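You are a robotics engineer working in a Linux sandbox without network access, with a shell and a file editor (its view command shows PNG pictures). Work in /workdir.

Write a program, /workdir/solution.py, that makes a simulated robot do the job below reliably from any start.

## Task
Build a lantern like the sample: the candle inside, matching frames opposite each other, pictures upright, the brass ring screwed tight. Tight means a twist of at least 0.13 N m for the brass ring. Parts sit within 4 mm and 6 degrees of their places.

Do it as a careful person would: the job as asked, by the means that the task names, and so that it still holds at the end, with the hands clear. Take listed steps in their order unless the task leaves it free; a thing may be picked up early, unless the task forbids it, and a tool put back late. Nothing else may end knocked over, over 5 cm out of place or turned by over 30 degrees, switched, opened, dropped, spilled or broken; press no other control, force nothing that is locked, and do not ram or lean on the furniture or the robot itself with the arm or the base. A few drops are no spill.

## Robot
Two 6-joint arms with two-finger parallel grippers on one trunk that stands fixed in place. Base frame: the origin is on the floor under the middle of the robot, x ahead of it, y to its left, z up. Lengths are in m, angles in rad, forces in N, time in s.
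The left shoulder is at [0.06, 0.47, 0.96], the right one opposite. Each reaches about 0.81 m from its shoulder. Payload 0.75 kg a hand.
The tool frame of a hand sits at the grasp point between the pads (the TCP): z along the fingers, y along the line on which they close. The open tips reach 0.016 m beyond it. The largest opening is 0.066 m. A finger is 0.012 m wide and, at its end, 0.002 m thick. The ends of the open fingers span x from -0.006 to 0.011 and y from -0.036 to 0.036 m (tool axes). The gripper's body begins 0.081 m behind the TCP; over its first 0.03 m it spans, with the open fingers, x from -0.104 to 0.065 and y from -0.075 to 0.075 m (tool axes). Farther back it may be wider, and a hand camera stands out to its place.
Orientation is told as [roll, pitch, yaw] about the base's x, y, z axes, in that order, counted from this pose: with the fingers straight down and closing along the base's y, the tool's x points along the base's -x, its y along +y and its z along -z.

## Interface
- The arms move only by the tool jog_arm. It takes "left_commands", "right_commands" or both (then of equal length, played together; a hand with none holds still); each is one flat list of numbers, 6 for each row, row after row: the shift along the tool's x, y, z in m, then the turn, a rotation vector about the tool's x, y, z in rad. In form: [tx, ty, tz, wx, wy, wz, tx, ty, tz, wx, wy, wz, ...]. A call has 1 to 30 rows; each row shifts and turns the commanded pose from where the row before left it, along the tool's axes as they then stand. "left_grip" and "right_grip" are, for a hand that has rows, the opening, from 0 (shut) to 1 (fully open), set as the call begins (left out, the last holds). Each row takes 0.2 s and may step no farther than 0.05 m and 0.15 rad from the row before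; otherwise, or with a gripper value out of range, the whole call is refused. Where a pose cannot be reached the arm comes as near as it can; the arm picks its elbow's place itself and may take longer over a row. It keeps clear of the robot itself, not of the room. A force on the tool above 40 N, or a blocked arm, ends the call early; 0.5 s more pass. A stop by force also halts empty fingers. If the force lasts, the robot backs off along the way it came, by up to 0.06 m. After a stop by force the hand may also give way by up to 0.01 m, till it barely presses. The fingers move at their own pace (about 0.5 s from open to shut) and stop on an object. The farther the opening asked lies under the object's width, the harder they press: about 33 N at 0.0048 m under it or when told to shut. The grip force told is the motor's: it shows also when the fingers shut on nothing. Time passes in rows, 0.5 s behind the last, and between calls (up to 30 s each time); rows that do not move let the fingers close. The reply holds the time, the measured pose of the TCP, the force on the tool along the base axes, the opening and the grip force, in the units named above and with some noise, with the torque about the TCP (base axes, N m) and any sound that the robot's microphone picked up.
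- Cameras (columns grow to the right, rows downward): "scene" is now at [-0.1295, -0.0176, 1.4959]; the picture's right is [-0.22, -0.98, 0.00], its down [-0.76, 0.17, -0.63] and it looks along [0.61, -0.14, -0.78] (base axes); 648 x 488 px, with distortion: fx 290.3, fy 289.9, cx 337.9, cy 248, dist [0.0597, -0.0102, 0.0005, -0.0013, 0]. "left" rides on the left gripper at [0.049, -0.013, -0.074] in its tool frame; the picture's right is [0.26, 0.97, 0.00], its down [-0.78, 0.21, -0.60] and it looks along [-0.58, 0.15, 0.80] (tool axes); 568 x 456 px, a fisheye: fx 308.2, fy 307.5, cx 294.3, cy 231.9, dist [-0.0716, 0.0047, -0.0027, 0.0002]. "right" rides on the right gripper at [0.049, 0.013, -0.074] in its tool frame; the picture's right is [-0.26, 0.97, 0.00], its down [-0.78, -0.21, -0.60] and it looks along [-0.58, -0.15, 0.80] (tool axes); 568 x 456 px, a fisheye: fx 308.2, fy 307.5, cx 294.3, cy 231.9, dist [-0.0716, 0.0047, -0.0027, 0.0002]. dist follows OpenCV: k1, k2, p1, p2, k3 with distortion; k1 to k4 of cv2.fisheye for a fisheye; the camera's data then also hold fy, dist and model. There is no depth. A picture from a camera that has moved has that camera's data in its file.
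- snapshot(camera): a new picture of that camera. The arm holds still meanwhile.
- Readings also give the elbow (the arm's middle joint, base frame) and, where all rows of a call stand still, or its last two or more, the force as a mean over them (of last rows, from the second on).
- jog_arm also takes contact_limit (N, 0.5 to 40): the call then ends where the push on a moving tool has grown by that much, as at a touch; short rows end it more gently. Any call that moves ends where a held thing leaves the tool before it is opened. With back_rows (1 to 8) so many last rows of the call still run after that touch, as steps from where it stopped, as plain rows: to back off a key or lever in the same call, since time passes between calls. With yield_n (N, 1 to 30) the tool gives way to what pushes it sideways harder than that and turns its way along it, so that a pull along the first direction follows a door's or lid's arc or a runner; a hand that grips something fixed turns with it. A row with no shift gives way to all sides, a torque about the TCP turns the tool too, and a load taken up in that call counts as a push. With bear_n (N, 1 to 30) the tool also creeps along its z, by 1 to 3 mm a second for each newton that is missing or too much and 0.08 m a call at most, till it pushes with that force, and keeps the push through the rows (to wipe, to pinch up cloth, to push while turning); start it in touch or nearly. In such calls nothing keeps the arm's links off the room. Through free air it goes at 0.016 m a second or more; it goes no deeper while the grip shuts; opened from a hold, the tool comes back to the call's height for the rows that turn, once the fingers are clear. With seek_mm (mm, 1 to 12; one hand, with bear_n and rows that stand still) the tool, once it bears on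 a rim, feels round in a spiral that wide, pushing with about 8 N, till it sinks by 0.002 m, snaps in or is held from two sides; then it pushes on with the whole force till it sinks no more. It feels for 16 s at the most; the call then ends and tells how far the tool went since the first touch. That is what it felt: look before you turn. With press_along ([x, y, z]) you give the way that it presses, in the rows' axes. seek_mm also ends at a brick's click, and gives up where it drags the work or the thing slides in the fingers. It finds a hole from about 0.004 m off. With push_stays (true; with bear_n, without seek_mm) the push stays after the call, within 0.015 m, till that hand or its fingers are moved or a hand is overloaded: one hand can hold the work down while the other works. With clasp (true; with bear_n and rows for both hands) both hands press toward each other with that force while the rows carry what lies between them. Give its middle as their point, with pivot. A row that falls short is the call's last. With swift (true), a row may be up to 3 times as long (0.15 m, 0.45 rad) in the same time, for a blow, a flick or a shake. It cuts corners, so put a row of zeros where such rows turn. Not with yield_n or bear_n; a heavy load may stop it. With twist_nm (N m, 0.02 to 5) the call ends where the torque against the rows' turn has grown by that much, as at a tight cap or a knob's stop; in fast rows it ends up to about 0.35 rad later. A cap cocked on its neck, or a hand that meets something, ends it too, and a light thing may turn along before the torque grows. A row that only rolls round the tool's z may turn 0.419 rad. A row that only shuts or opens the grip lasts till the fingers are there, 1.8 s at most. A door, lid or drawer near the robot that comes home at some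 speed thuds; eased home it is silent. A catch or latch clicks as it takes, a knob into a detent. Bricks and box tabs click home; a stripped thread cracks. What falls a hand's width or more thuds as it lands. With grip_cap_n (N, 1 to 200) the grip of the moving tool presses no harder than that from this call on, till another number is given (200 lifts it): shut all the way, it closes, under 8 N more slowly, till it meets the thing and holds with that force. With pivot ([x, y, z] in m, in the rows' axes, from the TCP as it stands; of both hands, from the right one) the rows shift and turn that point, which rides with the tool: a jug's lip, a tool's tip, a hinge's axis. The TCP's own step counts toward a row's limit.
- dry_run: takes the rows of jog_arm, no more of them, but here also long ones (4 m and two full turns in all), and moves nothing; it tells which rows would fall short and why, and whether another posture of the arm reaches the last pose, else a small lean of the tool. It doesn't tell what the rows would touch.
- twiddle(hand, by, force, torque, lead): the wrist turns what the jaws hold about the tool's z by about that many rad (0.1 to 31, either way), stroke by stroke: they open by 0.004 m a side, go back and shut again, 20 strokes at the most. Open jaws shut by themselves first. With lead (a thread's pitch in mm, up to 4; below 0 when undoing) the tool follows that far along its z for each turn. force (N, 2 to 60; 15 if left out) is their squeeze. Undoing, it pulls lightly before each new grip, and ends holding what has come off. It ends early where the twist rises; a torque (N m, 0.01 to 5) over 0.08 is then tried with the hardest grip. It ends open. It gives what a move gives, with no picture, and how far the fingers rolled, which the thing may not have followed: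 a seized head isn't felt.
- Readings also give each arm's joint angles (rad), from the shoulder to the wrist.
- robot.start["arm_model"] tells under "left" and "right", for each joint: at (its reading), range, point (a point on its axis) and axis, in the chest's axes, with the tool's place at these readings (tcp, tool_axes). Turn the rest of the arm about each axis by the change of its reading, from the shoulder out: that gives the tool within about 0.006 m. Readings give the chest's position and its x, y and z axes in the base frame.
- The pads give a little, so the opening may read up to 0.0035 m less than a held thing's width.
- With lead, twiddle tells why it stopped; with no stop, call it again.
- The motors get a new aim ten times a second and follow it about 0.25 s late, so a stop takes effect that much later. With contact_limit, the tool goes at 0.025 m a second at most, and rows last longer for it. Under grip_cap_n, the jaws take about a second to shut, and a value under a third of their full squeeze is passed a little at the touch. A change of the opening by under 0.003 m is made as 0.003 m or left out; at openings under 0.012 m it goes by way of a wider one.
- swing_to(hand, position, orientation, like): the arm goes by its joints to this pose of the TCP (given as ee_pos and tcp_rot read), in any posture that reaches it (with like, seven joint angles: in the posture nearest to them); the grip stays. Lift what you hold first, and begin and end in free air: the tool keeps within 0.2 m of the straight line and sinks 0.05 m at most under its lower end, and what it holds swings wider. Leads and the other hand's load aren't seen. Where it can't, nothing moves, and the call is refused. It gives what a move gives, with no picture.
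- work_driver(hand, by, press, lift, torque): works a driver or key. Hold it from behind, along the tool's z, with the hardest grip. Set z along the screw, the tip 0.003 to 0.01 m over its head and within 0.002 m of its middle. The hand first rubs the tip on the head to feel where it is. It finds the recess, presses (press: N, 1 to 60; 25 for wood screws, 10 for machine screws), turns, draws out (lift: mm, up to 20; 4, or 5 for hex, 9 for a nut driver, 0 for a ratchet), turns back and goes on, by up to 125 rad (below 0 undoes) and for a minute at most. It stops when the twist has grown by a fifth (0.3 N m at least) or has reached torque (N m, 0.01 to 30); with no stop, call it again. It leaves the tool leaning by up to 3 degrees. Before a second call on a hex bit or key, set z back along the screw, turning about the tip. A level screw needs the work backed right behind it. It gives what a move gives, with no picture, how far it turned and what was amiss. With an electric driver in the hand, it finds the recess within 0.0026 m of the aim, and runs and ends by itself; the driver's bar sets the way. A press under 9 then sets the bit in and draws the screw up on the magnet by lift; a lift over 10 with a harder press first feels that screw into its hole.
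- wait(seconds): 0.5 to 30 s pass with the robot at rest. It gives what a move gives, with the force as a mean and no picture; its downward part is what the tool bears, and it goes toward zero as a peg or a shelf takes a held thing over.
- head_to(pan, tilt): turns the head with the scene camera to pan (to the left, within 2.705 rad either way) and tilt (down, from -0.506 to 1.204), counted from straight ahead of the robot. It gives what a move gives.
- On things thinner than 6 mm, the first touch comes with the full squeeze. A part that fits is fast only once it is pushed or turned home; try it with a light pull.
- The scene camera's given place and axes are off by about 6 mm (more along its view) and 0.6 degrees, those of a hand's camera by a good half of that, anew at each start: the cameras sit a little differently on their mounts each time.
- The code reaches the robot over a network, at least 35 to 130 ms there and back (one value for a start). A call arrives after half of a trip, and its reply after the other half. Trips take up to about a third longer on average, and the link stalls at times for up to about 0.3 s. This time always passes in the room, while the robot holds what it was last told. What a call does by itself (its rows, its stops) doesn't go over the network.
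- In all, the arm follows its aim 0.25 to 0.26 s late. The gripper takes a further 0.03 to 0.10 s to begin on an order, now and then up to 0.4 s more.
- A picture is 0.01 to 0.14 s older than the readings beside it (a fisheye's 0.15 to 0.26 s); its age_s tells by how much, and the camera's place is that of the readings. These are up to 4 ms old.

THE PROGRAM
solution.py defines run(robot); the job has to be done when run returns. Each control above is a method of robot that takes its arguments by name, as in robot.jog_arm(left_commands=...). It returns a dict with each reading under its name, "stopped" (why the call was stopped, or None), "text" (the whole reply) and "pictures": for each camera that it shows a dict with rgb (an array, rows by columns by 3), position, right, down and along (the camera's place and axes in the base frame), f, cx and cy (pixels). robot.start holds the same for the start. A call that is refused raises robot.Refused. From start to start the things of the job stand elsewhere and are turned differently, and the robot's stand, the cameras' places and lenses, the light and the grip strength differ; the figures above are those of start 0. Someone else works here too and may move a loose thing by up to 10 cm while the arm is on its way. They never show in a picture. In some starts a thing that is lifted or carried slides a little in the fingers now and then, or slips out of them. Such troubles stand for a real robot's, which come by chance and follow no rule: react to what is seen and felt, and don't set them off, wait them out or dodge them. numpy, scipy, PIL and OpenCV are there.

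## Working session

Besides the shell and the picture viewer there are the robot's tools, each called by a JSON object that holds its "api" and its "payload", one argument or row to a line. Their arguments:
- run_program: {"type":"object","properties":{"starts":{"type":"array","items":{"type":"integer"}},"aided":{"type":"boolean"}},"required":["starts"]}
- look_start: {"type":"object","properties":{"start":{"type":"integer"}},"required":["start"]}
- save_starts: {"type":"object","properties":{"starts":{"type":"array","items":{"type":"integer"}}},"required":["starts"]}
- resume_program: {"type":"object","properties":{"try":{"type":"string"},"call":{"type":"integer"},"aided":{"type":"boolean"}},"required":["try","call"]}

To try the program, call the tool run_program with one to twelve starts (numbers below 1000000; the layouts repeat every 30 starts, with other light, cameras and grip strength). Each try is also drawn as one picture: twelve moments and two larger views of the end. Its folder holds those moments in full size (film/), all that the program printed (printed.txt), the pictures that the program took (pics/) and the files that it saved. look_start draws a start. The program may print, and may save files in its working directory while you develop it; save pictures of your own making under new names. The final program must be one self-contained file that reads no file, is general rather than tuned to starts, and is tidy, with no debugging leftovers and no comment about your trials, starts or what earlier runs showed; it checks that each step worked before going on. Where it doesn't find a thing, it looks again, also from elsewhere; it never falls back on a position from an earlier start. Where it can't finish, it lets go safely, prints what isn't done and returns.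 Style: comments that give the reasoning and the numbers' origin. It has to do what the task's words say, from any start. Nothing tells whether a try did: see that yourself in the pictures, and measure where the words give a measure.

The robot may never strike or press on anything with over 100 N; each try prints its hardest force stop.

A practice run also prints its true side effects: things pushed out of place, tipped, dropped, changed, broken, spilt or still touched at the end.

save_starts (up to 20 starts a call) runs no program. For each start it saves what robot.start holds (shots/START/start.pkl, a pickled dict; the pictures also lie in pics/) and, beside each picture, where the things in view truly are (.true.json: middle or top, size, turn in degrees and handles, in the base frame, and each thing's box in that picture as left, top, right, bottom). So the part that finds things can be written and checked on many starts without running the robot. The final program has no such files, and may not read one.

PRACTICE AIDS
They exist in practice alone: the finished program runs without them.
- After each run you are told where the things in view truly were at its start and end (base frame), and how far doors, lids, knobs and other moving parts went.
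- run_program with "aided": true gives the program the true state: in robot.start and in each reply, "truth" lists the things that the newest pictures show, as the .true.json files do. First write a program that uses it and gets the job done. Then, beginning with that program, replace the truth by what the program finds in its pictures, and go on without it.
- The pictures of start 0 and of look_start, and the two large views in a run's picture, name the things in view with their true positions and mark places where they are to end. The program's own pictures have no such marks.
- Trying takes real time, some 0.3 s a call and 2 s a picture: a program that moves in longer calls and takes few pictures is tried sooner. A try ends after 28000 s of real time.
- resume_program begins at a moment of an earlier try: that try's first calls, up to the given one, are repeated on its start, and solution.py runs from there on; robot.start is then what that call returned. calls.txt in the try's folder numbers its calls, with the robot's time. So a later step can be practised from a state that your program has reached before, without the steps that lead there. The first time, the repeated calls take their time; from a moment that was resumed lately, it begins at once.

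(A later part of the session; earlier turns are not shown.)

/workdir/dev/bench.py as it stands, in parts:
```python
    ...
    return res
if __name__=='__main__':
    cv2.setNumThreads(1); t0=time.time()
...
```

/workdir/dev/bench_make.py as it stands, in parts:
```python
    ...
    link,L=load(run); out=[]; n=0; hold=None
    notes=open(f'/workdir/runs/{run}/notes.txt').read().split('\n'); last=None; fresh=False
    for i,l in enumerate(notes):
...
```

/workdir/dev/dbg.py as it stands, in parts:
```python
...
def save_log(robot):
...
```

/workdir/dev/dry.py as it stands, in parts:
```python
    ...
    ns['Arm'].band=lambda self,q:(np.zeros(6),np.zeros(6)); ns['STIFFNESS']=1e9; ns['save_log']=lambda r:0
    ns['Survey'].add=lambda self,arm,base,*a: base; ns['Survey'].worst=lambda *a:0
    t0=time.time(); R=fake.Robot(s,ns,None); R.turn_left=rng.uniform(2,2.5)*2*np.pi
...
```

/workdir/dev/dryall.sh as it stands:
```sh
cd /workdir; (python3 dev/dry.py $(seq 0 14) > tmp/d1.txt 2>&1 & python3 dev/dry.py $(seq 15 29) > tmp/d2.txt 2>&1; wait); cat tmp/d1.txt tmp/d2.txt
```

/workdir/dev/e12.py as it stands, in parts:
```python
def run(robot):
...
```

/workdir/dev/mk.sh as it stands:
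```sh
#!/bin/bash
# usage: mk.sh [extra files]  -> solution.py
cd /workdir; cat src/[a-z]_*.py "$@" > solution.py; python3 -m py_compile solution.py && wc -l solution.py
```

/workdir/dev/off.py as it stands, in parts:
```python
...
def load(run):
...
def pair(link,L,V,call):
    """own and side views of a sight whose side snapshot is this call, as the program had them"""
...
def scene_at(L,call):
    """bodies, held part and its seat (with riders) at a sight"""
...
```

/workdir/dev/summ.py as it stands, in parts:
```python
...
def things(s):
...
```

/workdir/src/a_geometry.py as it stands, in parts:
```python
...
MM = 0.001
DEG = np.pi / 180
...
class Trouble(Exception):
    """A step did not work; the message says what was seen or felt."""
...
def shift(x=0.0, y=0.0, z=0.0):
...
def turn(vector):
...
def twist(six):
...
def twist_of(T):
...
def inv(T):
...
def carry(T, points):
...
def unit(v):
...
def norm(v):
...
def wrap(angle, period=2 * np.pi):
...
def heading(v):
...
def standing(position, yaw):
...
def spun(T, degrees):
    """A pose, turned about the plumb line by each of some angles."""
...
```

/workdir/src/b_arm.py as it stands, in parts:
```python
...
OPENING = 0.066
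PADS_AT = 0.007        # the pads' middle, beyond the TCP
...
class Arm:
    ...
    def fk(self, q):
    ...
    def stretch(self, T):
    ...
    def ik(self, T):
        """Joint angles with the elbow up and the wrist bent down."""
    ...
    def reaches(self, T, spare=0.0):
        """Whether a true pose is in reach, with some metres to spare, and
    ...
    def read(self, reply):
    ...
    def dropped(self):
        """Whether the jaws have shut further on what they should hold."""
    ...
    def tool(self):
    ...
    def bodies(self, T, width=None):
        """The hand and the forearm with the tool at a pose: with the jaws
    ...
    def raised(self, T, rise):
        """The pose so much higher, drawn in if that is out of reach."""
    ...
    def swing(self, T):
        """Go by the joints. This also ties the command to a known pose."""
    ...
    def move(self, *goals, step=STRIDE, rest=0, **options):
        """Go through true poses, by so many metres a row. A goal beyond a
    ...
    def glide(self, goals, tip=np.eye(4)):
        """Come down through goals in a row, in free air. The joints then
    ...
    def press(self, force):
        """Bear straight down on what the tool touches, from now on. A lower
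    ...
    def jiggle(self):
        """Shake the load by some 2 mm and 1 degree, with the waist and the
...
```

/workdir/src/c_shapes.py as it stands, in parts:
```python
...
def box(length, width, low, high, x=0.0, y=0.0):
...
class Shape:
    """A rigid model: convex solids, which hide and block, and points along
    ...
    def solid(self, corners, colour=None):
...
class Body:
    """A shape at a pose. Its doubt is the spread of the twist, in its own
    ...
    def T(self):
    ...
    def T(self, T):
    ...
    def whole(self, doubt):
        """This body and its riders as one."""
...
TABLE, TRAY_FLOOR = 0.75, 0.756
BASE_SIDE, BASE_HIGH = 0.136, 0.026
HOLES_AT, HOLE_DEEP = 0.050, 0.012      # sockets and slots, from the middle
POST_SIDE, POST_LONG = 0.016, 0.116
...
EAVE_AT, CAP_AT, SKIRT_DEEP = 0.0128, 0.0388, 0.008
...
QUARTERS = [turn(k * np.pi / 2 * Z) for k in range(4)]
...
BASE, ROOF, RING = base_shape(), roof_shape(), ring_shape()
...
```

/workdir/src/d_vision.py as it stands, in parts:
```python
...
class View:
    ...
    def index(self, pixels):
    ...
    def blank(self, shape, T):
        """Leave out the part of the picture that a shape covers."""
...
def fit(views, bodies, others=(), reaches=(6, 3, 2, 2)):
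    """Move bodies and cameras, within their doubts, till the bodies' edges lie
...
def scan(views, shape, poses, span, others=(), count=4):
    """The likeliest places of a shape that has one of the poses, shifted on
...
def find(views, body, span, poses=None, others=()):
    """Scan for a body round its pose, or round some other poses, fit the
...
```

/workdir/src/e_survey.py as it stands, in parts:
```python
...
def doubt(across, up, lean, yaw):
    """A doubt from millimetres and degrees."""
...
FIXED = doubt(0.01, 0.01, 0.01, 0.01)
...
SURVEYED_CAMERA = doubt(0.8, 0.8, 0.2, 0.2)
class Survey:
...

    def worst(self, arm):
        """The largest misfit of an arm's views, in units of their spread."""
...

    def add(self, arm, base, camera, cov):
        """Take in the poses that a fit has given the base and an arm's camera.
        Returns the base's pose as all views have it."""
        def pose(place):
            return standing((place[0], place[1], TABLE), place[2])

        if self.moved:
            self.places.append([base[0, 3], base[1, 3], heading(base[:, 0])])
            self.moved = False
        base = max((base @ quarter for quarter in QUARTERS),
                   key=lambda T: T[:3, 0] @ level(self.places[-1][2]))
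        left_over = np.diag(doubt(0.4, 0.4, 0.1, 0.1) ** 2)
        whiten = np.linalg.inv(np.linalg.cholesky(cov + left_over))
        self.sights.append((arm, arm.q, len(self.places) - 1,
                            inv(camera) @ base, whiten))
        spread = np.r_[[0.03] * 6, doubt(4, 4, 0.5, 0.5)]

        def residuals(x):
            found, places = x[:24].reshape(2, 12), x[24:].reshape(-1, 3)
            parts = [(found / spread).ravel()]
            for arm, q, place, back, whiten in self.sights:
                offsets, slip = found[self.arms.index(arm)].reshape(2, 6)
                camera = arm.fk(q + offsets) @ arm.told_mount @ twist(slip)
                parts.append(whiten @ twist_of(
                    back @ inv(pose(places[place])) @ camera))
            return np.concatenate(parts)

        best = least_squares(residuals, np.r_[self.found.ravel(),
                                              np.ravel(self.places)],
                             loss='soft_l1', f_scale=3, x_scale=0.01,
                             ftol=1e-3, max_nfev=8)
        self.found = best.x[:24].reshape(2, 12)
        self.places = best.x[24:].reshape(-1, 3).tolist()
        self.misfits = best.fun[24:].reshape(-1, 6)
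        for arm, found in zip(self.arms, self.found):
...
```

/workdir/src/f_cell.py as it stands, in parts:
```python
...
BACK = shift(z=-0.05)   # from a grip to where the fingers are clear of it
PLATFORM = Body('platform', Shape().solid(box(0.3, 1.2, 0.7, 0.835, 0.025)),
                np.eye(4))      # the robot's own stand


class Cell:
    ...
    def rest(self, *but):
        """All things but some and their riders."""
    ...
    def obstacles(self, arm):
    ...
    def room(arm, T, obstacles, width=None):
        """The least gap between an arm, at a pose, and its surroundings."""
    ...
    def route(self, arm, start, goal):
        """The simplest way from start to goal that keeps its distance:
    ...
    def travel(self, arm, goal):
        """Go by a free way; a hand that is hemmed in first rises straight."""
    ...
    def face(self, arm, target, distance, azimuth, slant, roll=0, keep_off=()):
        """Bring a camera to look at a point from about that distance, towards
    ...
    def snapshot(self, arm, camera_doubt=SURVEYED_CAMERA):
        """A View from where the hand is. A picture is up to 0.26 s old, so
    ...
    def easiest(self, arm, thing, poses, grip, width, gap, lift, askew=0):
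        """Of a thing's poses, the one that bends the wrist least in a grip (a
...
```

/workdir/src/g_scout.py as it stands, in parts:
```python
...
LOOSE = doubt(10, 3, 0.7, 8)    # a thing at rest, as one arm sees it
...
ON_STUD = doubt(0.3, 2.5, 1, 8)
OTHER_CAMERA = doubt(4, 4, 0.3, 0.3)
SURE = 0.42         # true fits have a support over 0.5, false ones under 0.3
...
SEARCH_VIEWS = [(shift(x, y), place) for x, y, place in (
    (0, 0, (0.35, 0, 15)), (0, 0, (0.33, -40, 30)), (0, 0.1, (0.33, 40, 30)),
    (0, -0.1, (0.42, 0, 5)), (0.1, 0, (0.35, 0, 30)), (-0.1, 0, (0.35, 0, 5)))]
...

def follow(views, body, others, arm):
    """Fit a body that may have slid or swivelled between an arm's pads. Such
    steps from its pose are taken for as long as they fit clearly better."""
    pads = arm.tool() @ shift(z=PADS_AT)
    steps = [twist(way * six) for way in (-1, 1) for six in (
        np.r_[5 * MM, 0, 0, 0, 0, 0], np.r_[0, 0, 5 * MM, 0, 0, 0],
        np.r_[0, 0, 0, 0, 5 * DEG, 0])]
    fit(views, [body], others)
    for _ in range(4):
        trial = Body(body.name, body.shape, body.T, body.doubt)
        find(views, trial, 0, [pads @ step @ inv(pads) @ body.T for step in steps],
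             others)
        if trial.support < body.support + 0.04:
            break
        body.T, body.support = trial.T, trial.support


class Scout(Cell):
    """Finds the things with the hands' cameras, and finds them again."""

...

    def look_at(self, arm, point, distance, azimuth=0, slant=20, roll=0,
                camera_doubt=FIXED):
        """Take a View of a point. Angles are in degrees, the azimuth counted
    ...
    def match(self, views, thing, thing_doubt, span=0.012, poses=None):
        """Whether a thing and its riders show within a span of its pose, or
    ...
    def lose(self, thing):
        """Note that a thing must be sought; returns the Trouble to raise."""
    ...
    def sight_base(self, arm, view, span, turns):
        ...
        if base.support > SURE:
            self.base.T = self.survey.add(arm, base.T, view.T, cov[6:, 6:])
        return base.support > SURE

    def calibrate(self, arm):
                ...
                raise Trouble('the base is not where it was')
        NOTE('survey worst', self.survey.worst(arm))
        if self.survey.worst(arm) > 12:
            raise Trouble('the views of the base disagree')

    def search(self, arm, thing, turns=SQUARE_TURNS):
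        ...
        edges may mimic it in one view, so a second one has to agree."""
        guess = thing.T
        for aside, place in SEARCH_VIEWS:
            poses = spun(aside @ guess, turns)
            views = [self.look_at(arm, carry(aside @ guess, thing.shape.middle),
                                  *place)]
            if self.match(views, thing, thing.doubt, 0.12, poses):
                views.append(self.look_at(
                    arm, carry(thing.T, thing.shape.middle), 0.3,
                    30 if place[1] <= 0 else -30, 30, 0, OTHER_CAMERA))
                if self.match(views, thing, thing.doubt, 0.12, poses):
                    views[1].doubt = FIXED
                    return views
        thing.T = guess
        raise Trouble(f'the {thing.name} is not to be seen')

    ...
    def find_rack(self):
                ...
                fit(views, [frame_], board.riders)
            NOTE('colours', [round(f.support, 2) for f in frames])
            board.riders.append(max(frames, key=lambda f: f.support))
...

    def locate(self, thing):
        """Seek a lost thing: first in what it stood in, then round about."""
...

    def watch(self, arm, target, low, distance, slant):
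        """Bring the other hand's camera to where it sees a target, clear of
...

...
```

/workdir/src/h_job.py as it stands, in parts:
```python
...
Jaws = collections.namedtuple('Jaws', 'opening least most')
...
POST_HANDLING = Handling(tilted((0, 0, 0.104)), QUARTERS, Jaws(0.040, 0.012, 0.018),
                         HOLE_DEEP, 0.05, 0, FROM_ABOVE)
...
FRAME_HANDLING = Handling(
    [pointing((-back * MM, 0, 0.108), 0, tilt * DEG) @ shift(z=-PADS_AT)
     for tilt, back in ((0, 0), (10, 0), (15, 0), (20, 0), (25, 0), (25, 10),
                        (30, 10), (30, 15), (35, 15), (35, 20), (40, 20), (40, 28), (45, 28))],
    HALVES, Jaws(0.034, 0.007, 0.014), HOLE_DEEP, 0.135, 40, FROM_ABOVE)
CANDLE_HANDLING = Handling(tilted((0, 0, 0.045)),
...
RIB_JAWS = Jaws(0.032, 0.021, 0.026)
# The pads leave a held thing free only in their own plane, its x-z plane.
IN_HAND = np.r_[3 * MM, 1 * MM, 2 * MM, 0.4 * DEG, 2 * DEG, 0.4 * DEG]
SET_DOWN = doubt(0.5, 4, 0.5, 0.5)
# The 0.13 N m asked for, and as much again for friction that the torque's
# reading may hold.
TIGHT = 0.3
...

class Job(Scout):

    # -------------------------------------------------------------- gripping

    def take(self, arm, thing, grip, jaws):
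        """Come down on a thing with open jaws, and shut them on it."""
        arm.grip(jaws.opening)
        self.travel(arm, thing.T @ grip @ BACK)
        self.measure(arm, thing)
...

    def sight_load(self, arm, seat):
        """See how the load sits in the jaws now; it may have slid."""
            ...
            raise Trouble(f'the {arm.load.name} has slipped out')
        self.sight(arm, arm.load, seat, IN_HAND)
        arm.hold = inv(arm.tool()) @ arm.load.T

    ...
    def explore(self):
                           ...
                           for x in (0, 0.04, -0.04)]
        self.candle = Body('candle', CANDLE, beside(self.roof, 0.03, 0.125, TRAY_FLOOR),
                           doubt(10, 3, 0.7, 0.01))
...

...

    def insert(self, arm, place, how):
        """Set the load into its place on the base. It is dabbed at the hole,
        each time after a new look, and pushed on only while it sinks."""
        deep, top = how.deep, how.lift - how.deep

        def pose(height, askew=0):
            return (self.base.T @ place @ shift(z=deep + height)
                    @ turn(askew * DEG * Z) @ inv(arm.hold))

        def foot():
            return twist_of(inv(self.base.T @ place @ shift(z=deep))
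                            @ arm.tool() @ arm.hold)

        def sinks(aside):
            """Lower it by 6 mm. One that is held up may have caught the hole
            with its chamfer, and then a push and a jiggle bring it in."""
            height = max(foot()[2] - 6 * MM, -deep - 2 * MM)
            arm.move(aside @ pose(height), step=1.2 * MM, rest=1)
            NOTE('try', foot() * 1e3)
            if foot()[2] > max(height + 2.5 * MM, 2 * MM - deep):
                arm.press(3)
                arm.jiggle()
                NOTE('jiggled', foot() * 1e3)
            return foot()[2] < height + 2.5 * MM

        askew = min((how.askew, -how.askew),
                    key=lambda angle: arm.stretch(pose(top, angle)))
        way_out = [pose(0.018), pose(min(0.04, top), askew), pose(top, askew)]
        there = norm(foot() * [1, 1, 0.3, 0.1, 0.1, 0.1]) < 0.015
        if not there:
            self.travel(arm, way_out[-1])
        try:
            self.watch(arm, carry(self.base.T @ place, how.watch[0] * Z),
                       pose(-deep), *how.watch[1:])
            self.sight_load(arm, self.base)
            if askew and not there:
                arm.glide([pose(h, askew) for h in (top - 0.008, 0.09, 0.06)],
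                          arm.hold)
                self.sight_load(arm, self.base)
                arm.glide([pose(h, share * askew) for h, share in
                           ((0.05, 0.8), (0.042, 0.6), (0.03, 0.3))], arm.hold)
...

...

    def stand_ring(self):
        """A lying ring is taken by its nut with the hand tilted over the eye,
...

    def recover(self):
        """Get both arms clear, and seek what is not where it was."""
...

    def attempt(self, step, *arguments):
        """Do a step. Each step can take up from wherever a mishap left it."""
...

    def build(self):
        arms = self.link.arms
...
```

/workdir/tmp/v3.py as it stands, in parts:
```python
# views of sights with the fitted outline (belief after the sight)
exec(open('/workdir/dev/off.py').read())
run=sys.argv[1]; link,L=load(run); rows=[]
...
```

View /workdir/runs/021_start105/film/09_1135s.png

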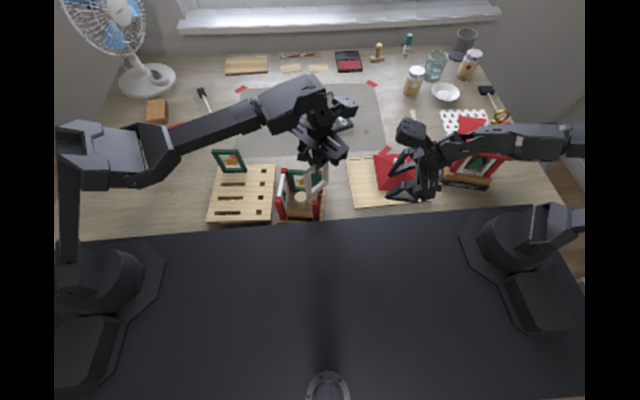

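```bash
cd /workdir && cat > dev/ed.py <<'E'
def sub(f,a,b):
    s=open('/workdir/src/'+f).read(); assert s.count(a)==1,(f,a,s.count(a)); open('/workdir/src/'+f,'w').write(s.replace(a,b))
def between(f,a,b,new):
    s=open('/workdir/src/'+f).read(); assert s.count(a)==1,(f,a,s.count(a)); i=s.index(a); j=s.index(b,i) if b else len(s); open('/workdir/src/'+f,'w').write(s[:i]+new+s[j:])
E
python3 - <<'E'
exec(open('/workdir/dev/ed.py').read())
between('g_scout.py','def follow(','class Scout','''def follow(views, body, others, arm):
    """Fit a body that may have slid or swivelled between an arm's pads. Steps
    from its pose are taken for as long as they fit clearly better, since
    other edges nearby would lead a free fit astray."""
    steps = [np.eye(4)] + [twist(way * six) for way in (-1, 1) for six in (
        np.r_[5 * MM, 0, 0, 0, 0, 0], np.r_[0, 0, 5 * MM, 0, 0, 0],
        np.r_[0, 0, 11 * MM, 0, 0, 0], np.r_[0, 0, 0, 0, 5 * DEG, 0])]
    fit(views, [body], others)
    for _ in range(4):
        pads = shift(*carry(inv(body.T) @ arm.tool(), PADS_AT * Z))
        trial = Body(body.name, body.shape, body.T, IN_HAND)
        find(views, trial, 0, [body.T @ pads @ step @ inv(pads) for step in steps],
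             others)
        if trial.support < body.support + 0.04:
            break
        body.T, body.support = trial.T, trial.support


''')
sub('g_scout.py',"OTHER_CAMERA = ","""# The pads leave a held thing free only in their own plane, its x-z plane.
IN_HAND = np.r_[3 * MM, 1 * MM, 2 * MM, 0.4 * DEG, 2 * DEG, 0.4 * DEG]
STILL_HELD = doubt(0.2, 0.2, 0.1, 0.1)
SET_DOWN = doubt(0.5, 4, 0.5, 0.5)
OTHER_CAMERA = """)
between('h_job.py',"# The pads leave a held","# The 0.13","")
between('g_scout.py',"    def watch(",None,'''    def watch(self, arm, target, low, distance, slant, normal=None):
        """Bring the other hand's camera to where it sees a target, clear of
        an arm that will come down to the pose `low`. A flat thing is seen
        from within 20 degrees of its normal."""
        other = self.other(arm)
        azimuth = heading(target - other.shoulder)
        if normal is not None:
            off = wrap(heading(normal) - azimuth, np.pi)
            azimuth += off - np.clip(off, -20 * DEG, 20 * DEG)
        self.face(other, target, distance, azimuth, slant * DEG, 0,
                  [body for T in (arm.goal, low, low @ BACK)
                   for body in arm.bodies(T)])

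    def sight(self, arm, part, seat, part_doubt):
        """Find a part and its seat as both hands see them, in this arm's
        terms."""
        own = self.snapshot(arm, FIXED)
        side = self.snapshot(self.other(arm), doubt(4, 4, 0.01, 0.01))
        seat.T = standing(seat.T[:3, 3], heading(seat.T[:, 0]))
        seen, under = part.whole(part_doubt), seat.whole(FIXED)
        others = self.rest(part, seat)
        NOTE('was', side.T[:3, 3] * 1e3)
        find([side], under, 0.012, None, others + [seen])
        if under.support < SURE:
            raise self.lose(seat)
        # The other arm's terms differ by up to 5 mm, so its camera is placed
        # by what both cameras see: the seat, which may have been nudged, or
        # else the roof, which covers that.
        camera = inv(under.T) @ side.T
        if part.shape is ROOF:
            follow([own], seen, others, arm)
            twin = Body('roof', seen.shape, seen.T, FIXED)
            find([side], twin, 0.012, None, others + [under])
            places = [seen.T @ inv(twin.T) @ side.T @ inv(camera)]
        else:
            places = [seat.T] + scan([own], under.shape, [seat.T], 0.012,
                                     others + [seen])
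        under.doubt, side.doubt = doubt(10, 3, 0.3, 8), OTHER_CAMERA
        trials = []
        for under.T in places:
            side.T = under.T @ camera
            fit([own, side], [under], others + [seen])
            trials.append((under.support, under.T, side.T))
        _, under.T, side.T = max(trials, key=lambda trial: trial[0])
        side.doubt = doubt(1, 1, 0.01, 0.01)
        follow([own, side], seen, others + [under], arm)
        side.doubt = OTHER_CAMERA
        fit([own, side], [seen, under], others, (3, 2, 2))
        NOTE('sight', round(seen.support, 2), twist_of(inv(part.T) @ seen.T) * 1e3, round(under.support, 2), twist_of(inv(seat.T) @ under.T) * 1e3, side.T[:3, 3] * 1e3, [round(t[0], 2) for t in trials])
        part.T, part.support, seat.T = seen.T, seen.support, under.T
''')
sub('g_scout.py',"        NOTE('was', side.T[:3, 3] * 1e3)\n","")
sub('g_scout.py',", side.T[:3, 3] * 1e3, [round",", [round")
sub('h_job.py','''    def sight_load(self, arm, seat):''','''    def sight_load(self, arm, seat, hold_doubt=IN_HAND):''')
sub('h_job.py',"self.sight(arm, arm.load, seat, IN_HAND)","self.sight(arm, arm.load, seat, hold_doubt)")
E
cat > tmp/b3.py <<'E'
# replays the 3rd sight of each frame (no contact since the 2nd) with loose and tight priors
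import os
exec(open('/workdir/dev/off.py').read()); import multiprocessing as mp
NOTE=lambda *a:0
def replay(link,L,c,dbt):
    B,part,seat=scene_at(L,c); own,side=pair(link,L,None,c); J=Job.__new__(Job); J.things=B; J.lost=[]; J.left,J.right=link.arms; J.link=link
    vs=[own,side]; J.snapshot=lambda *a:vs.pop(0); side.doubt=doubt(4,4,.01,.01); arm=link.arms[L[c-3][1]['camera']=='right']
    arm.q,arm.offsets=own.st['q'],own.st['off']; arm.load=part; part.T=own.st['tool']@own.st['hold']; T0=part.T; S0=seat.T
    J.sight(arm,part,seat,dbt); return part.support,twist_of(inv(T0)@part.T)*1e3,twist_of(inv(S0)@seat.T)*1e3
def case(run):
    link,L=load(run); n=9; out=[]
    for l in open(f'/workdir/runs/{run}/notes.txt'):
        w=l.replace('[',' ').replace(']',' ').split()
        if w[1]=='=====': n=0 if w[3]=='frame' else 9
        if w[1]=='sight':
            n+=1
            if n==3:
                t0=time.time(); a=replay(link,L,int(w[0]),IN_HAND); t=time.time()-t0; b=replay(link,L,int(w[0]),STILL_HELD)
                if max(abs(a[1][0]),abs(b[1][0]))>1.2: out.append(f'{run[-3:]} {w[0]} loose {a[0]:.2f} {a[1][[0,1,2,4]].round(1)} tight {b[0]:.2f} {b[1][[0,1,2,4]].round(1)} {t:.1f}s')
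    return out
if __name__=='__main__':
    cv2.setNumThreads(1)
    link,L=load('021_start108'); print([replay(link,L,c,IN_HAND) for c in (135,141)])
    with mp.Pool(2) as p:
        for o in p.map(case,[f'021_start{s}' for s in (100,101,102,103,104,105,106,107,109,110,111)],1): print('\n'.join(o),end='\n' if o else '')
E
time python3 tmp/b3.py
```

```text
[(np.float64(0.5319165642396321), array([ 0.43, -0.73,  0.39,  0.26, -3.31,  0.45]), array([ 0.52, -5.43, -0.02,  1.81, -5.31,  1.19])), (np.float64(0.538506993692287), array([ -0.17,   0.11,   1.85,   3.89, -13.5 ,   0.29]), array([-0.09, -6.48,  0.16, -0.73,  2.11,  0.72]))]multiprocessing.pool.RemoteTraceback: 
"""
Traceback (most recent call last):
  File "/workdir/tmp/b3.py", line 18, in case
    t0=time.time(); a=replay(link,L,int(w[0]),IN_HAND); t=time.time()-t0; b=replay(link,L,int(w[0]),STILL_HELD)
                      ~~~~~~^^^^^^^^^^^^^^^^^^^^^^^^^^
  File "/workdir/tmp/b3.py", line 8, in replay
    arm.q,arm.offsets=own.st['q'],own.st['off']; arm.load=part; part.T=own.st['tool']@own.st['hold']; T0=part.T; S0=seat.T
                                                                ^^^^^^
AttributeError: 'NoneType' object has no attribute 'T' and no __dict__ for setting new attributes
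"""

The above exception was the direct cause of the following exception:

Traceback (most recent call last):
  File "/workdir/tmp/b3.py", line 25, in <module>
    for o in p.map(case,[f'021_start{s}' for s in (100,101,102,103,104,105,106,107,109,110,111)],1): print('\n'.join(o),end='\n' if o else '')
             ~~~~~^^^^^^^^^^^^^^^^^^^^^^^^^^^^^^^^^^^^^^^^^^^^^^^^^^^^^^^^^^^^^^^^^^^^^^^^^^^^^^^^^
AttributeError: 'NoneType' object has no attribute 'T' and no __dict__ for setting new attributes

real	1m19.653s
user	2m28.977s
sys	0m3.160s
```

```bash
cd /workdir && sed -i "s/if n==3:/if n==3 and any(t[2] for t in L[int(w[0])-1][3]['things']):/; s/^    link,L=load('021_start108').*$//" tmp/b3.py && time python3 tmp/b3.py
```

```text
100 803 loose 0.58 [  3.9   0.5  -1.3 -33.9] tight 0.59 [ 0.9  0.3 -0.6 -5.9] 1.8s
102 585 loose 0.64 [-1.9  0.  -0.1  4.8] tight 0.59 [-0.4 -0.1 -0.1 -2.6] 1.6s
103 712 loose 0.63 [  3.   -0.6   2.8 -28.8] tight 0.61 [ 0.1 -0.3  0.2  0.8] 2.1s
104 555 loose 0.60 [-4.1  1.6  1.1 34.6] tight 0.67 [-0.3 -0.2 -0.  -1.4] 1.6s
104 630 loose 0.60 [-2.5  0.1  0.5 22.1] tight 0.55 [-0.   0.  -0.   2.1] 1.5s
105 838 loose 0.54 [  4.9  -0.7  -0.7 -51.2] tight 0.53 [-0.2 -0.6 -0.3 -2.3] 1.9s
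106 592 loose 0.61 [-1.5 -0.2  0.1 10.3] tight 0.60 [-0.2 -0.1 -0.1 -0.8] 1.5s
106 736 loose 0.69 [  3.   -0.2  -1.3 -31.3] tight 0.69 [  2.8  -0.2  -1.4 -28.8] 2.0s
110 722 loose 0.66 [-2.  -0.4  1.1 18. ] tight 0.65 [-0.2 -0.3  0.1 -0.6] 2.2s
111 693 loose 0.63 [  2.5   0.4  -0.9 -30.9] tight 0.63 [-0.2  0.  -0.2 -0.9] 2.1s
real	1m21.393s
user	2m32.577s
sys	0m3.814s
```

```bash
cd /workdir && grep -B3 -A3 'left the tool' runs/021_start100/notes.txt | cut -c1-140; python3 - <<'E'
import pickle
for run,c in (('021_start100',362),('021_start105',137),('021_start105',335)):
    st,L=pickle.load(open(f'/workdir/runs/{run}/log.pkl','rb'))
    for i in range(c-3,c+1):
        n,k,r,s=L[i]; print(run,i+1,n,{a:(len(b)//6 if isinstance(b,list) else round(b,2)) for a,b in k.items() if not isinstance(b,str)},r['time_s'],r['right_ee_pos'],r['right_gripper_width'],r['right_finger_force'],r['right_ft_force'],r['stopped'] and r['stopped'][:60])
E
```

```text
[358] match roof 0.78 [ -2.64  -2.94   0.82 -12.92  -1.62  -1.26]
[358] match ring 0.6 [ 0.15  0.18 -0.12  1.55  1.83 28.06]
[361] take miss [-0.3   0.26 -0.01 -4.35  4.02  2.8 ]
[362]   !! jog_arm ["right joints allow a turn about the tool's z of: [4.014, -1.92]", 'stopped in row 1 (right hand): the held thing left t
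[362] TROUBLE the right arm was stopped on its way
[371] match roof 0.8 [ 0.38  0.38 -0.04 -1.97  0.96  0.18]
[371] match ring 0.55 [  0.11   0.02  -0.25   3.78 -11.31  -9.76]
021_start100 360 jog_arm {'right_commands': 5} 521.8 [0.4095, -0.3035, 0.851] 0.0142 0.0 [1.2, 0.8, 3.7] None
021_start100 361 jog_arm {'right_commands': 4} 523.3 [0.4106, -0.3029, 0.8441] 0.0145 6.3 [-1.7, -0.4, 9.5] None
021_start100 362 jog_arm {'right_commands': 3} 524.3 [0.4108, -0.3029, 0.8456] 0.0063 3.3 [1.2, -0.6, 0.3] stopped in row 1 (right hand): the held thing left the tool;
021_start100 363 jog_arm {'left_commands': 4} 525.7 [0.411, -0.3031, 0.8455] 0.0142 0.1 [1.0, 0.6, 0.9] None
021_start105 135 jog_arm {'right_commands': 5} 210.6 [0.3134, -0.1643, 0.7903] 0.0141 0.1 [0.3, 1.0, 1.8] None
021_start105 136 jog_arm {'right_commands': 3} 212.4 [0.3132, -0.1649, 0.781] 0.0208 15.1 [-0.9, -0.2, 12.5] None
021_start105 137 jog_arm {'right_commands': 3} 213.4 [0.3169, -0.1639, 0.7855] 0.0134 0.5 [1.2, 0.1, -1.8] stopped in row 3 (right hand): the held thing left the tool;
021_start105 138 jog_arm {'right_commands': 4} 214.8 [0.3197, -0.1599, 0.8213] 0.0138 0.1 [0.2, 0.5, -4.7] None
021_start105 333 jog_arm {'right_commands': 2} 472.2 [0.3708, -0.2869, 0.8451] 0.0051 23.7 [3.3, -1.0, 20.7] None
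021_start105 334 jog_arm {'right_commands': 2} 473.2 [0.3706, -0.287, 0.845] 0.0051 24.0 [5.0, 0.5, 22.1] None
021_start105 335 jog_arm {'right_commands': 2} 474.0 [0.3696, -0.2867, 0.845] 0.0051 24.0 [-1.9, 0.2, 5.7] stopped in row 1 (right hand): the force on the tool passed 
021_start105 336 jog_arm {'grip_cap_n': 200, 'right_grip': 0.21, 'right_commands': 1} 475.5 [0.3697, -0.2869, 0.8451] 0.0141 0.1 [0.8, 0.4, -0.2] None
```

```bash
cd /workdir && python3 - <<'E'
exec(open('/workdir/dev/ed.py').read())
# survey: one bad view may be left out
between('e_survey.py',"    def worst(self","    def add(",'''    def agrees(self, arm):
        """Whether an arm's views fit together, once the worst one is left out
        if need be. Good ones are off by up to 5 times their spread."""
        for last_chance in (False, True):
            misfit, k = max((norm(self.misfits[k]), k) for k, sight
                            in enumerate(self.sights) if sight[0] is arm)
            NOTE('survey worst', misfit)
            if misfit < 10 or last_chance:
                return misfit < 10
            del self.sights[k]
            self.solve()

    def base(self, place=-1):
        x, y, yaw = self.places[place]
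        return standing((x, y, TABLE), yaw)

''')
between('e_survey.py',"    def add(",None,'''    def add(self, arm, base, camera, cov):
        """Take in the poses that a fit has given the base and an arm's camera."""
        if self.moved:
            self.places.append([base[0, 3], base[1, 3], heading(base[:, 0])])
            self.moved = False
        base = max((base @ quarter for quarter in QUARTERS),
                   key=lambda T: T[:3, 0] @ self.base()[:3, 0])
        left_over = np.diag(doubt(0.4, 0.4, 0.1, 0.1) ** 2)
        whiten = np.linalg.inv(np.linalg.cholesky(cov + left_over))
        self.sights.append((arm, arm.q, len(self.places) - 1,
                            inv(camera) @ base, whiten))
        self.solve()

    def solve(self):
        spread = np.r_[[0.03] * 6, doubt(4, 4, 0.5, 0.5)]

        def residuals(x):
            self.found, self.places = x[:24].reshape(2, 12), list(x[24:].reshape(-1, 3))
            parts = [(self.found / spread).ravel()]
            for arm, q, place, back, whiten in self.sights:
                offsets, slip = self.found[self.arms.index(arm)].reshape(2, 6)
                camera = arm.fk(q + offsets) @ arm.told_mount @ twist(slip)
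                parts.append(whiten @ twist_of(back @ inv(self.base(place)) @ camera))
            return np.concatenate(parts)

        best = least_squares(residuals, np.r_[self.found.ravel(), np.ravel(self.places)],
                             loss='soft_l1', f_scale=3, x_scale=0.01, ftol=1e-3,
                             max_nfev=8)
        self.misfits = residuals(best.x)[24:].reshape(-1, 6)
        for arm, found in zip(self.arms, self.found):
            arm.goal = arm.fk(arm.ik(arm.goal) - arm.offsets + found[:6])
            arm.offsets = found[:6]
            arm.mount = arm.told_mount @ twist(found[6:])
''')
sub('g_scout.py',"""            self.base.T = self.survey.add(arm, base.T, view.T, cov[6:, 6:])
""","""            self.survey.add(arm, base.T, view.T, cov[6:, 6:])
            self.base.T = self.survey.base()
""")
sub('g_scout.py',"""        NOTE('survey worst', self.survey.worst(arm))
        if self.survey.worst(arm) > 12:
""","""        if not self.survey.agrees(arm):
""")
sub('f_cell.py',"""PLATFORM = Body('platform', Shape().solid(box(0.3, 1.2, 0.7, 0.835, 0.025)),
                np.eye(4))      # the robot's own stand
""","""# The robot's own stand, with the mast of the head.
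PLATFORM = Body('platform', Shape().solid(box(0.3, 1.2, 0.7, 0.835, 0.025))
                .solid(box(0.14, 0.1, 0.835, 1.5, -0.19)), np.eye(4))
""")
sub('g_scout.py',"""            if self.match(views, thing, thing.doubt, 0.12, poses):
                views.append(self.look_at(
                    arm, carry(thing.T, thing.shape.middle), 0.3,
                    30 if place[1] <= 0 else -30, 30, 0, OTHER_CAMERA))
                if self.match(views, thing, thing.doubt, 0.12, poses):
                    views[1].doubt = FIXED
                    return views
""","""            if shows(views, poses):
                views.append(self.look_at(
                    arm, carry(thing.T, thing.shape.middle), 0.3,
                    30 if place[1] <= 0 else -30, 30, 0, OTHER_CAMERA))
                if shows(views, poses):
                    views[1].doubt = FIXED
                    return views
""")
sub('g_scout.py',"""        guess = thing.T
        for aside, place in SEARCH_VIEWS:
            poses""","""        def shows(views, poses):
            for twin in self.rest(thing):
                if twin.name == thing.name:
                    views[-1].blank(twin.shape, twin.T)
            return self.match(views, thing, thing.doubt, 0.12, poses)

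        guess = thing.T
        for aside, place in SEARCH_VIEWS:
            poses""")

between('h_job.py',"    def insert(","    def stand_ring(",'''    def insert(self, arm, place, how):
        """Set the load into its place on the base. It is dabbed at the hole,
        each time after a new look, and pushed on only while it sinks."""
        deep, top = how.deep, how.lift - how.deep

        def pose(height, askew=0):
            return (self.base.T @ place @ shift(z=deep + height)
                    @ turn(askew * DEG * Z) @ inv(arm.hold))

        def foot():
            return twist_of(inv(self.base.T @ place @ shift(z=deep))
                            @ arm.tool() @ arm.hold)

        def sinks(aside):
            """Lower it by 6 mm. One that is held up may have caught the hole
            with its chamfer, and then a push and a jiggle bring it in."""
            height = max(foot()[2] - 6 * MM, -deep - 2 * MM)
            arm.move(aside @ pose(height), step=1.2 * MM, rest=1)
            NOTE('try', foot() * 1e3)
            if foot()[2] > max(height + 2.5 * MM, 2 * MM - deep):
                arm.press(3)
                arm.jiggle()
                arm.push[:] = 0
                NOTE('jiggled', foot() * 1e3)
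            return foot()[2] < height + 2.5 * MM

        askew = min((how.askew, -how.askew),
                    key=lambda angle: arm.stretch(pose(top, angle)))
        way_out = [pose(0.018), pose(min(0.04, top), askew), pose(top, askew)]
        there = norm(foot() * [1, 1, 0.3, 0.1, 0.1, 0.1]) < 0.015
        if not there:
            self.travel(arm, way_out[-1])
        try:
            goal = self.base.T @ place
            self.watch(arm, carry(goal, how.watch[0] * Z), pose(-deep),
                       *how.watch[1:], goal[:3, 1] if askew else None)
            self.sight_load(arm, self.base)
            if askew and not there:
                arm.glide([pose(h, askew) for h in (top - 0.008, 0.09, 0.06)],
                          arm.hold)
                self.sight_load(arm, self.base)
                arm.glide([pose(h, share * askew) for h, share in
                           ((0.05, 0.8), (0.042, 0.6), (0.03, 0.3))], arm.hold)
                NOTE('between', foot() * 1e3)
            arm.glide([pose(0.025), pose(0.018)], arm.hold)
            for dab in range(10):
                # The looks from higher up were clearer, and hold till a touch.
                self.sight_load(arm, self.base, IN_HAND if dab else STILL_HELD)
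                aside = spiral(dab, 0.8 * MM)
                arm.glide([aside @ pose(h * MM) for h in (12, 7, 3)], arm.hold)
                NOTE('hover', dab, foot() * 1e3)
                while foot()[2] > 1 * MM - deep and sinks(aside):
                    aside = np.eye(4) if foot()[2] < -5 * MM else aside
                # The pictures may be wrong about its height by 4 mm.
                if foot()[2] < -0.55 * deep:
                    return
                arm.move(pose(0.018), step=0.006)
            raise Trouble(f'the {arm.load.name} does not go in')
        except Trouble:
            arm.push[:] = 0
            arm.move(*(T for T in way_out if T[2, 3] > arm.goal[2, 3] - 0.01),
                     step=0.012)
            raise

    def sits(self, part, place):
        """Whether a part has been seen in its place. One that has missed it
        leans, or stands at least 8 mm too high."""
        off = twist_of(inv(self.base.T @ place) @ part.T)
        NOTE('final', part.name, round(part.support, 2), off * 1e3)
        if part.support < SURE:
            raise self.lose(part)
        return norm(off[:2]) < 6 * MM and off[2] < 4.5 * MM and norm(off[3:]) < 3 * DEG

    def mount(self, part, place, how, arms):
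        """Bring a part to its place on the base, and see that it sits."""
        arm = next((arm for arm in arms if arm.load is part), None)
        arm = arm or self.fetch(part, place, how, arms)
        end = self.easiest(arm, part, [self.base.T @ place @ T for T in how.turns],
                           arm.grasp, how.jaws.opening, 2 * MM, how.lift, how.askew)
        if end is None:
            raise Trouble(f'the {part.name} cannot be brought to its place')
        place = inv(self.base.T) @ end
        self.insert(arm, place, how)
        self.let_go(arm, how.jaws)
        part.T = self.base.T @ place
        try:
            self.sight(arm, part, self.base, SET_DOWN)
        finally:
            self.base.riders.append(part)
        if not self.sits(part, place):
            raise Trouble(f'the {part.name} does not sit in its place')
        part.T = self.base.T @ place

''')
E
grep -n "def sight_load" -A8 src/h_job.py
```

```text
85:    def sight_load(self, arm, seat, hold_doubt=IN_HAND):
86-        """See how the load sits in the jaws now; it may have slid."""
87-        if arm.dropped():
88-            raise Trouble(f'the {arm.load.name} has slipped out')
89-        self.sight(arm, arm.load, seat, hold_doubt)
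90-        arm.hold = inv(arm.tool()) @ arm.load.T
91-
92-    def park(self, arm):
93-        if norm(arm.goal[:3, 3] - self.home(arm)[:3, 3]) > 0.02:
```

```bash
cd /workdir && python3 - <<'E'
exec(open('/workdir/dev/ed.py').read())
sub('h_job.py',"""                arm.jiggle()
                arm.push[:] = 0
""","""                arm.jiggle()
""")
sub('h_job.py',"""            height = max(foot()[2] - 6 * MM, -deep - 2 * MM)
""","""            height = max(foot()[2] - 6 * MM, -deep - 2 * MM)
            arm.push[:] = 0
""")
sub('h_job.py',"""                    return
                arm.move(pose(0.018), step=0.006)
""","""                    return
                arm.push[:] = 0
                arm.move(pose(0.018), step=0.006)
""")
between('h_job.py',"    def sits(","    def stand_ring(",'''    def sits(self, part):
        """Whether a part was last seen in its place. One that has missed it
        leans, or stands at least 8 mm too high."""
        off = twist_of(inv(self.base.T @ self.places[part]) @ part.T)
        NOTE('final', part.name, round(part.support, 2), off * 1e3)
        return (part.support > SURE and norm(off[:2]) < 6 * MM
                and off[2] < 4.5 * MM and norm(off[3:]) < 3 * DEG)

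    def inspect(self, parts):
        """Find some parts on the base anew, from two sides."""
        self.park(self.left)
        views = [self.look_at(self.right, carry(self.base.T, 0.08 * Z), 0.26,
                              azimuth, 35, 0, camera_doubt)
                 for azimuth, camera_doubt in ((-45, FIXED), (25, SURVEYED_CAMERA))]
        if not self.match(views, self.base, LOOSE):
            raise self.lose(self.base)
        for part in parts:
            place = self.base.T @ self.places[part]
            seen = Body(part.name, part.shape, part.T, SET_DOWN)
            find(views, seen, 0, [part.T, place, shift(z=HOLE_DEEP) @ place],
                 self.rest(part))
            part.T, part.support = seen.T, seen.support

    def mount(self, part, place, how, arms):
        """Bring a part to its place on the base, and see that it sits. One that
        is there already gets a second look before it is taken out again."""
        if part in self.base.riders:
            self.inspect([part])
            if self.sits(part):
                return
            if part.support < SURE:
                self.base.riders.remove(part)
                raise self.lose(part)
        arm = next((arm for arm in arms if arm.load is part), None)
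        arm = arm or self.fetch(part, place, how, arms)
        end = self.easiest(arm, part, [self.base.T @ place @ T for T in how.turns],
                           arm.grasp, how.jaws.opening, 2 * MM, how.lift, how.askew)
        if end is None:
            raise Trouble(f'the {part.name} cannot be brought to its place')
        place = self.places[part] = inv(self.base.T) @ end
        self.insert(arm, place, how)
        try:
            self.let_go(arm, how.jaws)
            part.T = self.base.T @ place
            self.sight(arm, part, self.base, SET_DOWN)
        finally:
            self.base.riders.append(part)
        if not self.sits(part):
            raise Trouble(f'the {part.name} does not sit in its place')
        part.T = self.base.T @ place

''')
sub('h_job.py',"""class Job(Scout):

""","""class Job(Scout):

    def __init__(self, robot):
        super().__init__(robot)
        self.places = {}        # of the parts that were set on the base, in its axes
        self.done = []          # the names of the parts that sit

""")
between('h_job.py',"    def build(self):",None,'''    def set_down(self, arm):
        """Put the load on a free spot, as it hangs in the jaws."""
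        hanging = arm.tool() @ arm.hold
        lowest = carry(hanging, arm.load.shape.dots)[:, 2].min()
        spots = [*self.free_spots, self.roof_spot,
                 carry(self.board.T, (-0.17, 0, 0))]
        for spot, T in itertools.product(spots, spun(hanging, range(0, 360, 30))):
            low = shift(*spot - [*T[:2, 3], lowest]) @ T @ inv(arm.hold)
            high = shift(z=0.03) @ low
            if (arm.reaches(low, 8 * MM) and arm.reaches(low @ BACK)
                    and self.room(arm, high, self.obstacles(arm)) > 0.015
                    and self.route(arm, arm.goal, high)):
                self.travel(arm, high)
                arm.glide([shift(z=h * MM) @ low for h in (15, 6, -2)], arm.hold)
                return self.let_go(arm, Jaws(OPENING, 0, 0))
        raise Trouble(f'there is no room to set the {arm.load.name} down')

    def give_up(self):
        """Set down what is held, and get the hands clear."""
        self.lost.clear()
        for arm in self.link.arms:
            try:
                self.get_clear(arm)
                if arm.load:
                    self.set_down(arm)
                    self.park(arm)
            except Trouble as trouble:
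                print(f'The {arm.hand} hand stays where it is: {trouble}.')

    def build(self):
        """The ring is screwed on before the roof goes up: twisting it on the
        finished lantern would wring the posts. The posts go in before the
        frames, and the far side before the near one, which would hide it."""
        arms, floor = self.link.arms, BASE_HIGH - HOLE_DEEP

        def put(part, *how):
            self.attempt(self.mount, part, *how)
            self.done.append(part.name)

        self.explore()
        self.attempt(self.bring_base)
        put(self.candle, shift(z=floor), CANDLE_HANDLING, [self.right])
        self.attempt(self.park, self.left)
        self.attempt(self.find_ring)
        self.things.append(self.ring)
        self.attempt(self.screw_ring)
        self.done.append(self.ring.name)
        # Side 3 is the far one; sides 3 and 1 get one pair, 0 and 2 the other.
        # A frame hangs upright all the way, so its picture stays so.
        posts = self.board.riders[:4]
        frames = [self.board.riders[k] for k in (6, 5, 4, 7)]
        pair = [part for part in frames if part.shape is frames[0].shape]
        frames = [pair[0], *(part for part in frames if part not in pair), pair[1]]
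        walls = [(post, QUARTERS[side] @ shift(HOLES_AT, HOLES_AT, floor),
                  POST_HANDLING, arms) for post, side in zip(posts, (3, 2, 0, 1))]
        walls += [(part, QUARTERS[side] @ shift(0, HOLES_AT, floor),
                   FRAME_HANDLING, arms) for part, side in zip(frames, (3, 0, 2, 1))]
        for wall in walls:
            put(*wall)
        # The roof will shut them in, so see that none has been disturbed.
        self.attempt(self.inspect, posts + frames)
        for wall in walls:
            if not self.sits(wall[0]):
                self.done.remove(wall[0].name)
                put(*wall)
        put(self.roof, shift(z=floor + POST_LONG - SKIRT_DEEP), ROOF_HANDLING,
            [self.right])
        for arm in arms:
            self.attempt(self.park, arm)


PARTS = ['candle', 'ring', 'roof'] + 4 * ['post'] + 2 * ['white frame', 'green frame']


def run(robot):
    job = Job(robot)
    try:
        job.build()
        print('The lantern is built.')
    except Trouble as trouble:
        job.give_up()
        missing = collections.Counter(PARTS) - collections.Counter(job.done)
        print(f'Giving up: {trouble}. Not in place:',
              ', '.join(f'{count} {name}' for name, count in missing.items()))
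''')
between('h_job.py',"    def recover(self):","    def attempt(",'''    def get_clear(self, arm):
        """Stop pushing, rise from what the hand may touch, and park it."""
        arm.push[:] = 0
        arm.goal = arm.tool()
        if arm.dropped():
            arm.load.T = arm.tool() @ arm.hold
            self.lose(arm.load)
            arm.load = None
        if arm.goal[2, 3] < 1.0:
            arm.move(arm.raised(arm.goal, 0.03), step=0.012)
        if arm.stopped:
            arm.swing(arm.fk(arm.q))
        self.park(arm)

    def recover(self):
        """Get both arms clear, and seek what is not where it was."""
        for arm in self.link.arms:
            self.get_clear(arm)
        while self.lost:
            self.locate(self.lost[0])
            self.lost.pop(0)

''')
sub('h_job.py',"        self.lost.clear()\n","")
sub('h_job.py',"""        self.candle = Body('candle'""","""        self.roof_spot = np.r_[tray[:2, 3], TRAY_FLOOR]
        self.candle = Body('candle'""")
E
cat > dev/e12.py <<'E'
_run = run
def run(robot):
    try: _run(robot)
    finally: save_log(robot)
E
sed -i "s/ns\['Survey'\].add=lambda self,arm,base,\*a: base; ns\['Survey'\].worst=lambda \*a:0/ns['Survey'].add=lambda self,arm,base,*a: setattr(self,'b',base); ns['Survey'].base=lambda self:self.b; ns['Survey'].agrees=lambda *a:True; ns['scan']=lambda *a:[]/" dev/dry.py
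dev/mk.sh dev/dbg.py dev/e12.py; time dev/dryall.sh 2>&1 | grep -v 'lantern is built' | cut -c1-22 | paste - - - - -; grep -c hemmed tmp/dry{0,15}/notes.txt
```

```text
2072 solution.py
0 calls 527 6.9 candle	1 calls 568 8.0 candle	2 calls 533 8.9 candle	3 calls 555 8.2 candle	4 calls 557 7.8 candle
5 calls 554 8.3 candle	6 calls 528 7.5 candle	7 calls 548 7.4 candle	8 calls 534 7.8 candle	9 calls 532 7.6 candle
10 calls 553 7.4 candl	11 calls 507 7.0 candl	12 calls 533 7.3 candl	13 calls 551 7.5 candl	14 calls 530 6.5 candl
15 calls 528 7.5 candl	16 calls 547 7.8 candl	17 calls 555 7.7 candl	18 calls 565 8.2 candl	19 calls 567 7.7 candl
20 calls 533 7.6 candl	21 calls 532 7.5 candl	22 calls 536 7.4 candl	23 calls 531 8.1 candl	24 calls 510 7.1 candl
25 calls 509 7.4 candl	26 calls 527 7.6 candl	27 calls 528 6.9 candl	28 calls 575 8.6 candl	29 calls 549 8.4 candl
tmp/dry0/notes.txt:0
tmp/dry15/notes.txt:0
real	1m58.227s
user	3m38.687s
sys	0m8.505s
```

```bash
cd /workdir && python3 - <<'E'
exec(open('/workdir/dev/ed.py').read())
sub('g_scout.py',"""                   for body in arm.bodies(T)])
""","""                   for body in arm.bodies(T)])
        NOTE('watch', normal is not None and (lambda d: (round(wrap(heading(d) - heading(normal), np.pi) / DEG), round(norm(d) * 1e3), round(np.arccos(-unit(d)[2]) / DEG)))(target - (other.goal @ other.mount)[:3, 3]))
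""")
E
dev/mk.sh dev/dbg.py dev/e12.py; (for s in 3 4 15 21; do python3 dev/dry.py $s; done) >/dev/null & (for s in 20 22 25 27; do python3 dev/dry.py $s; done) >/dev/null; wait; for s in 3 4 15 21 20 22 25 27; do echo $s $(grep 'watch (' tmp/dry$s/notes.txt | cut -d' ' -f3-); done
```

```text
2073 solution.py
3 (-20, 285, 63) (-20, 345, 51) (20, 270, 63) (20, 375, 45)
4 (20, 345, 51) (-20, 285, 60) (10, 300, 51) (20, 285, 63)
15 (20, 285, 63) (-2, 270, 63) (-14, 345, 51) (30, 345, 48)
21 (20, 360, 45) (-15, 300, 57) (20, 330, 48) (20, 285, 60)
20 (20, 345, 51) (-20, 315, 54) (-10, 300, 51) (20, 360, 45)
22 (20, 270, 66) (-20, 285, 60) (-20, 285, 60) (20, 285, 60)
25 (20, 315, 63) (-13, 360, 48) (-16, 300, 57) (30, 285, 66)
27 (20, 270, 66) (-20, 285, 60) (-20, 285, 60) (20, 285, 60)
```

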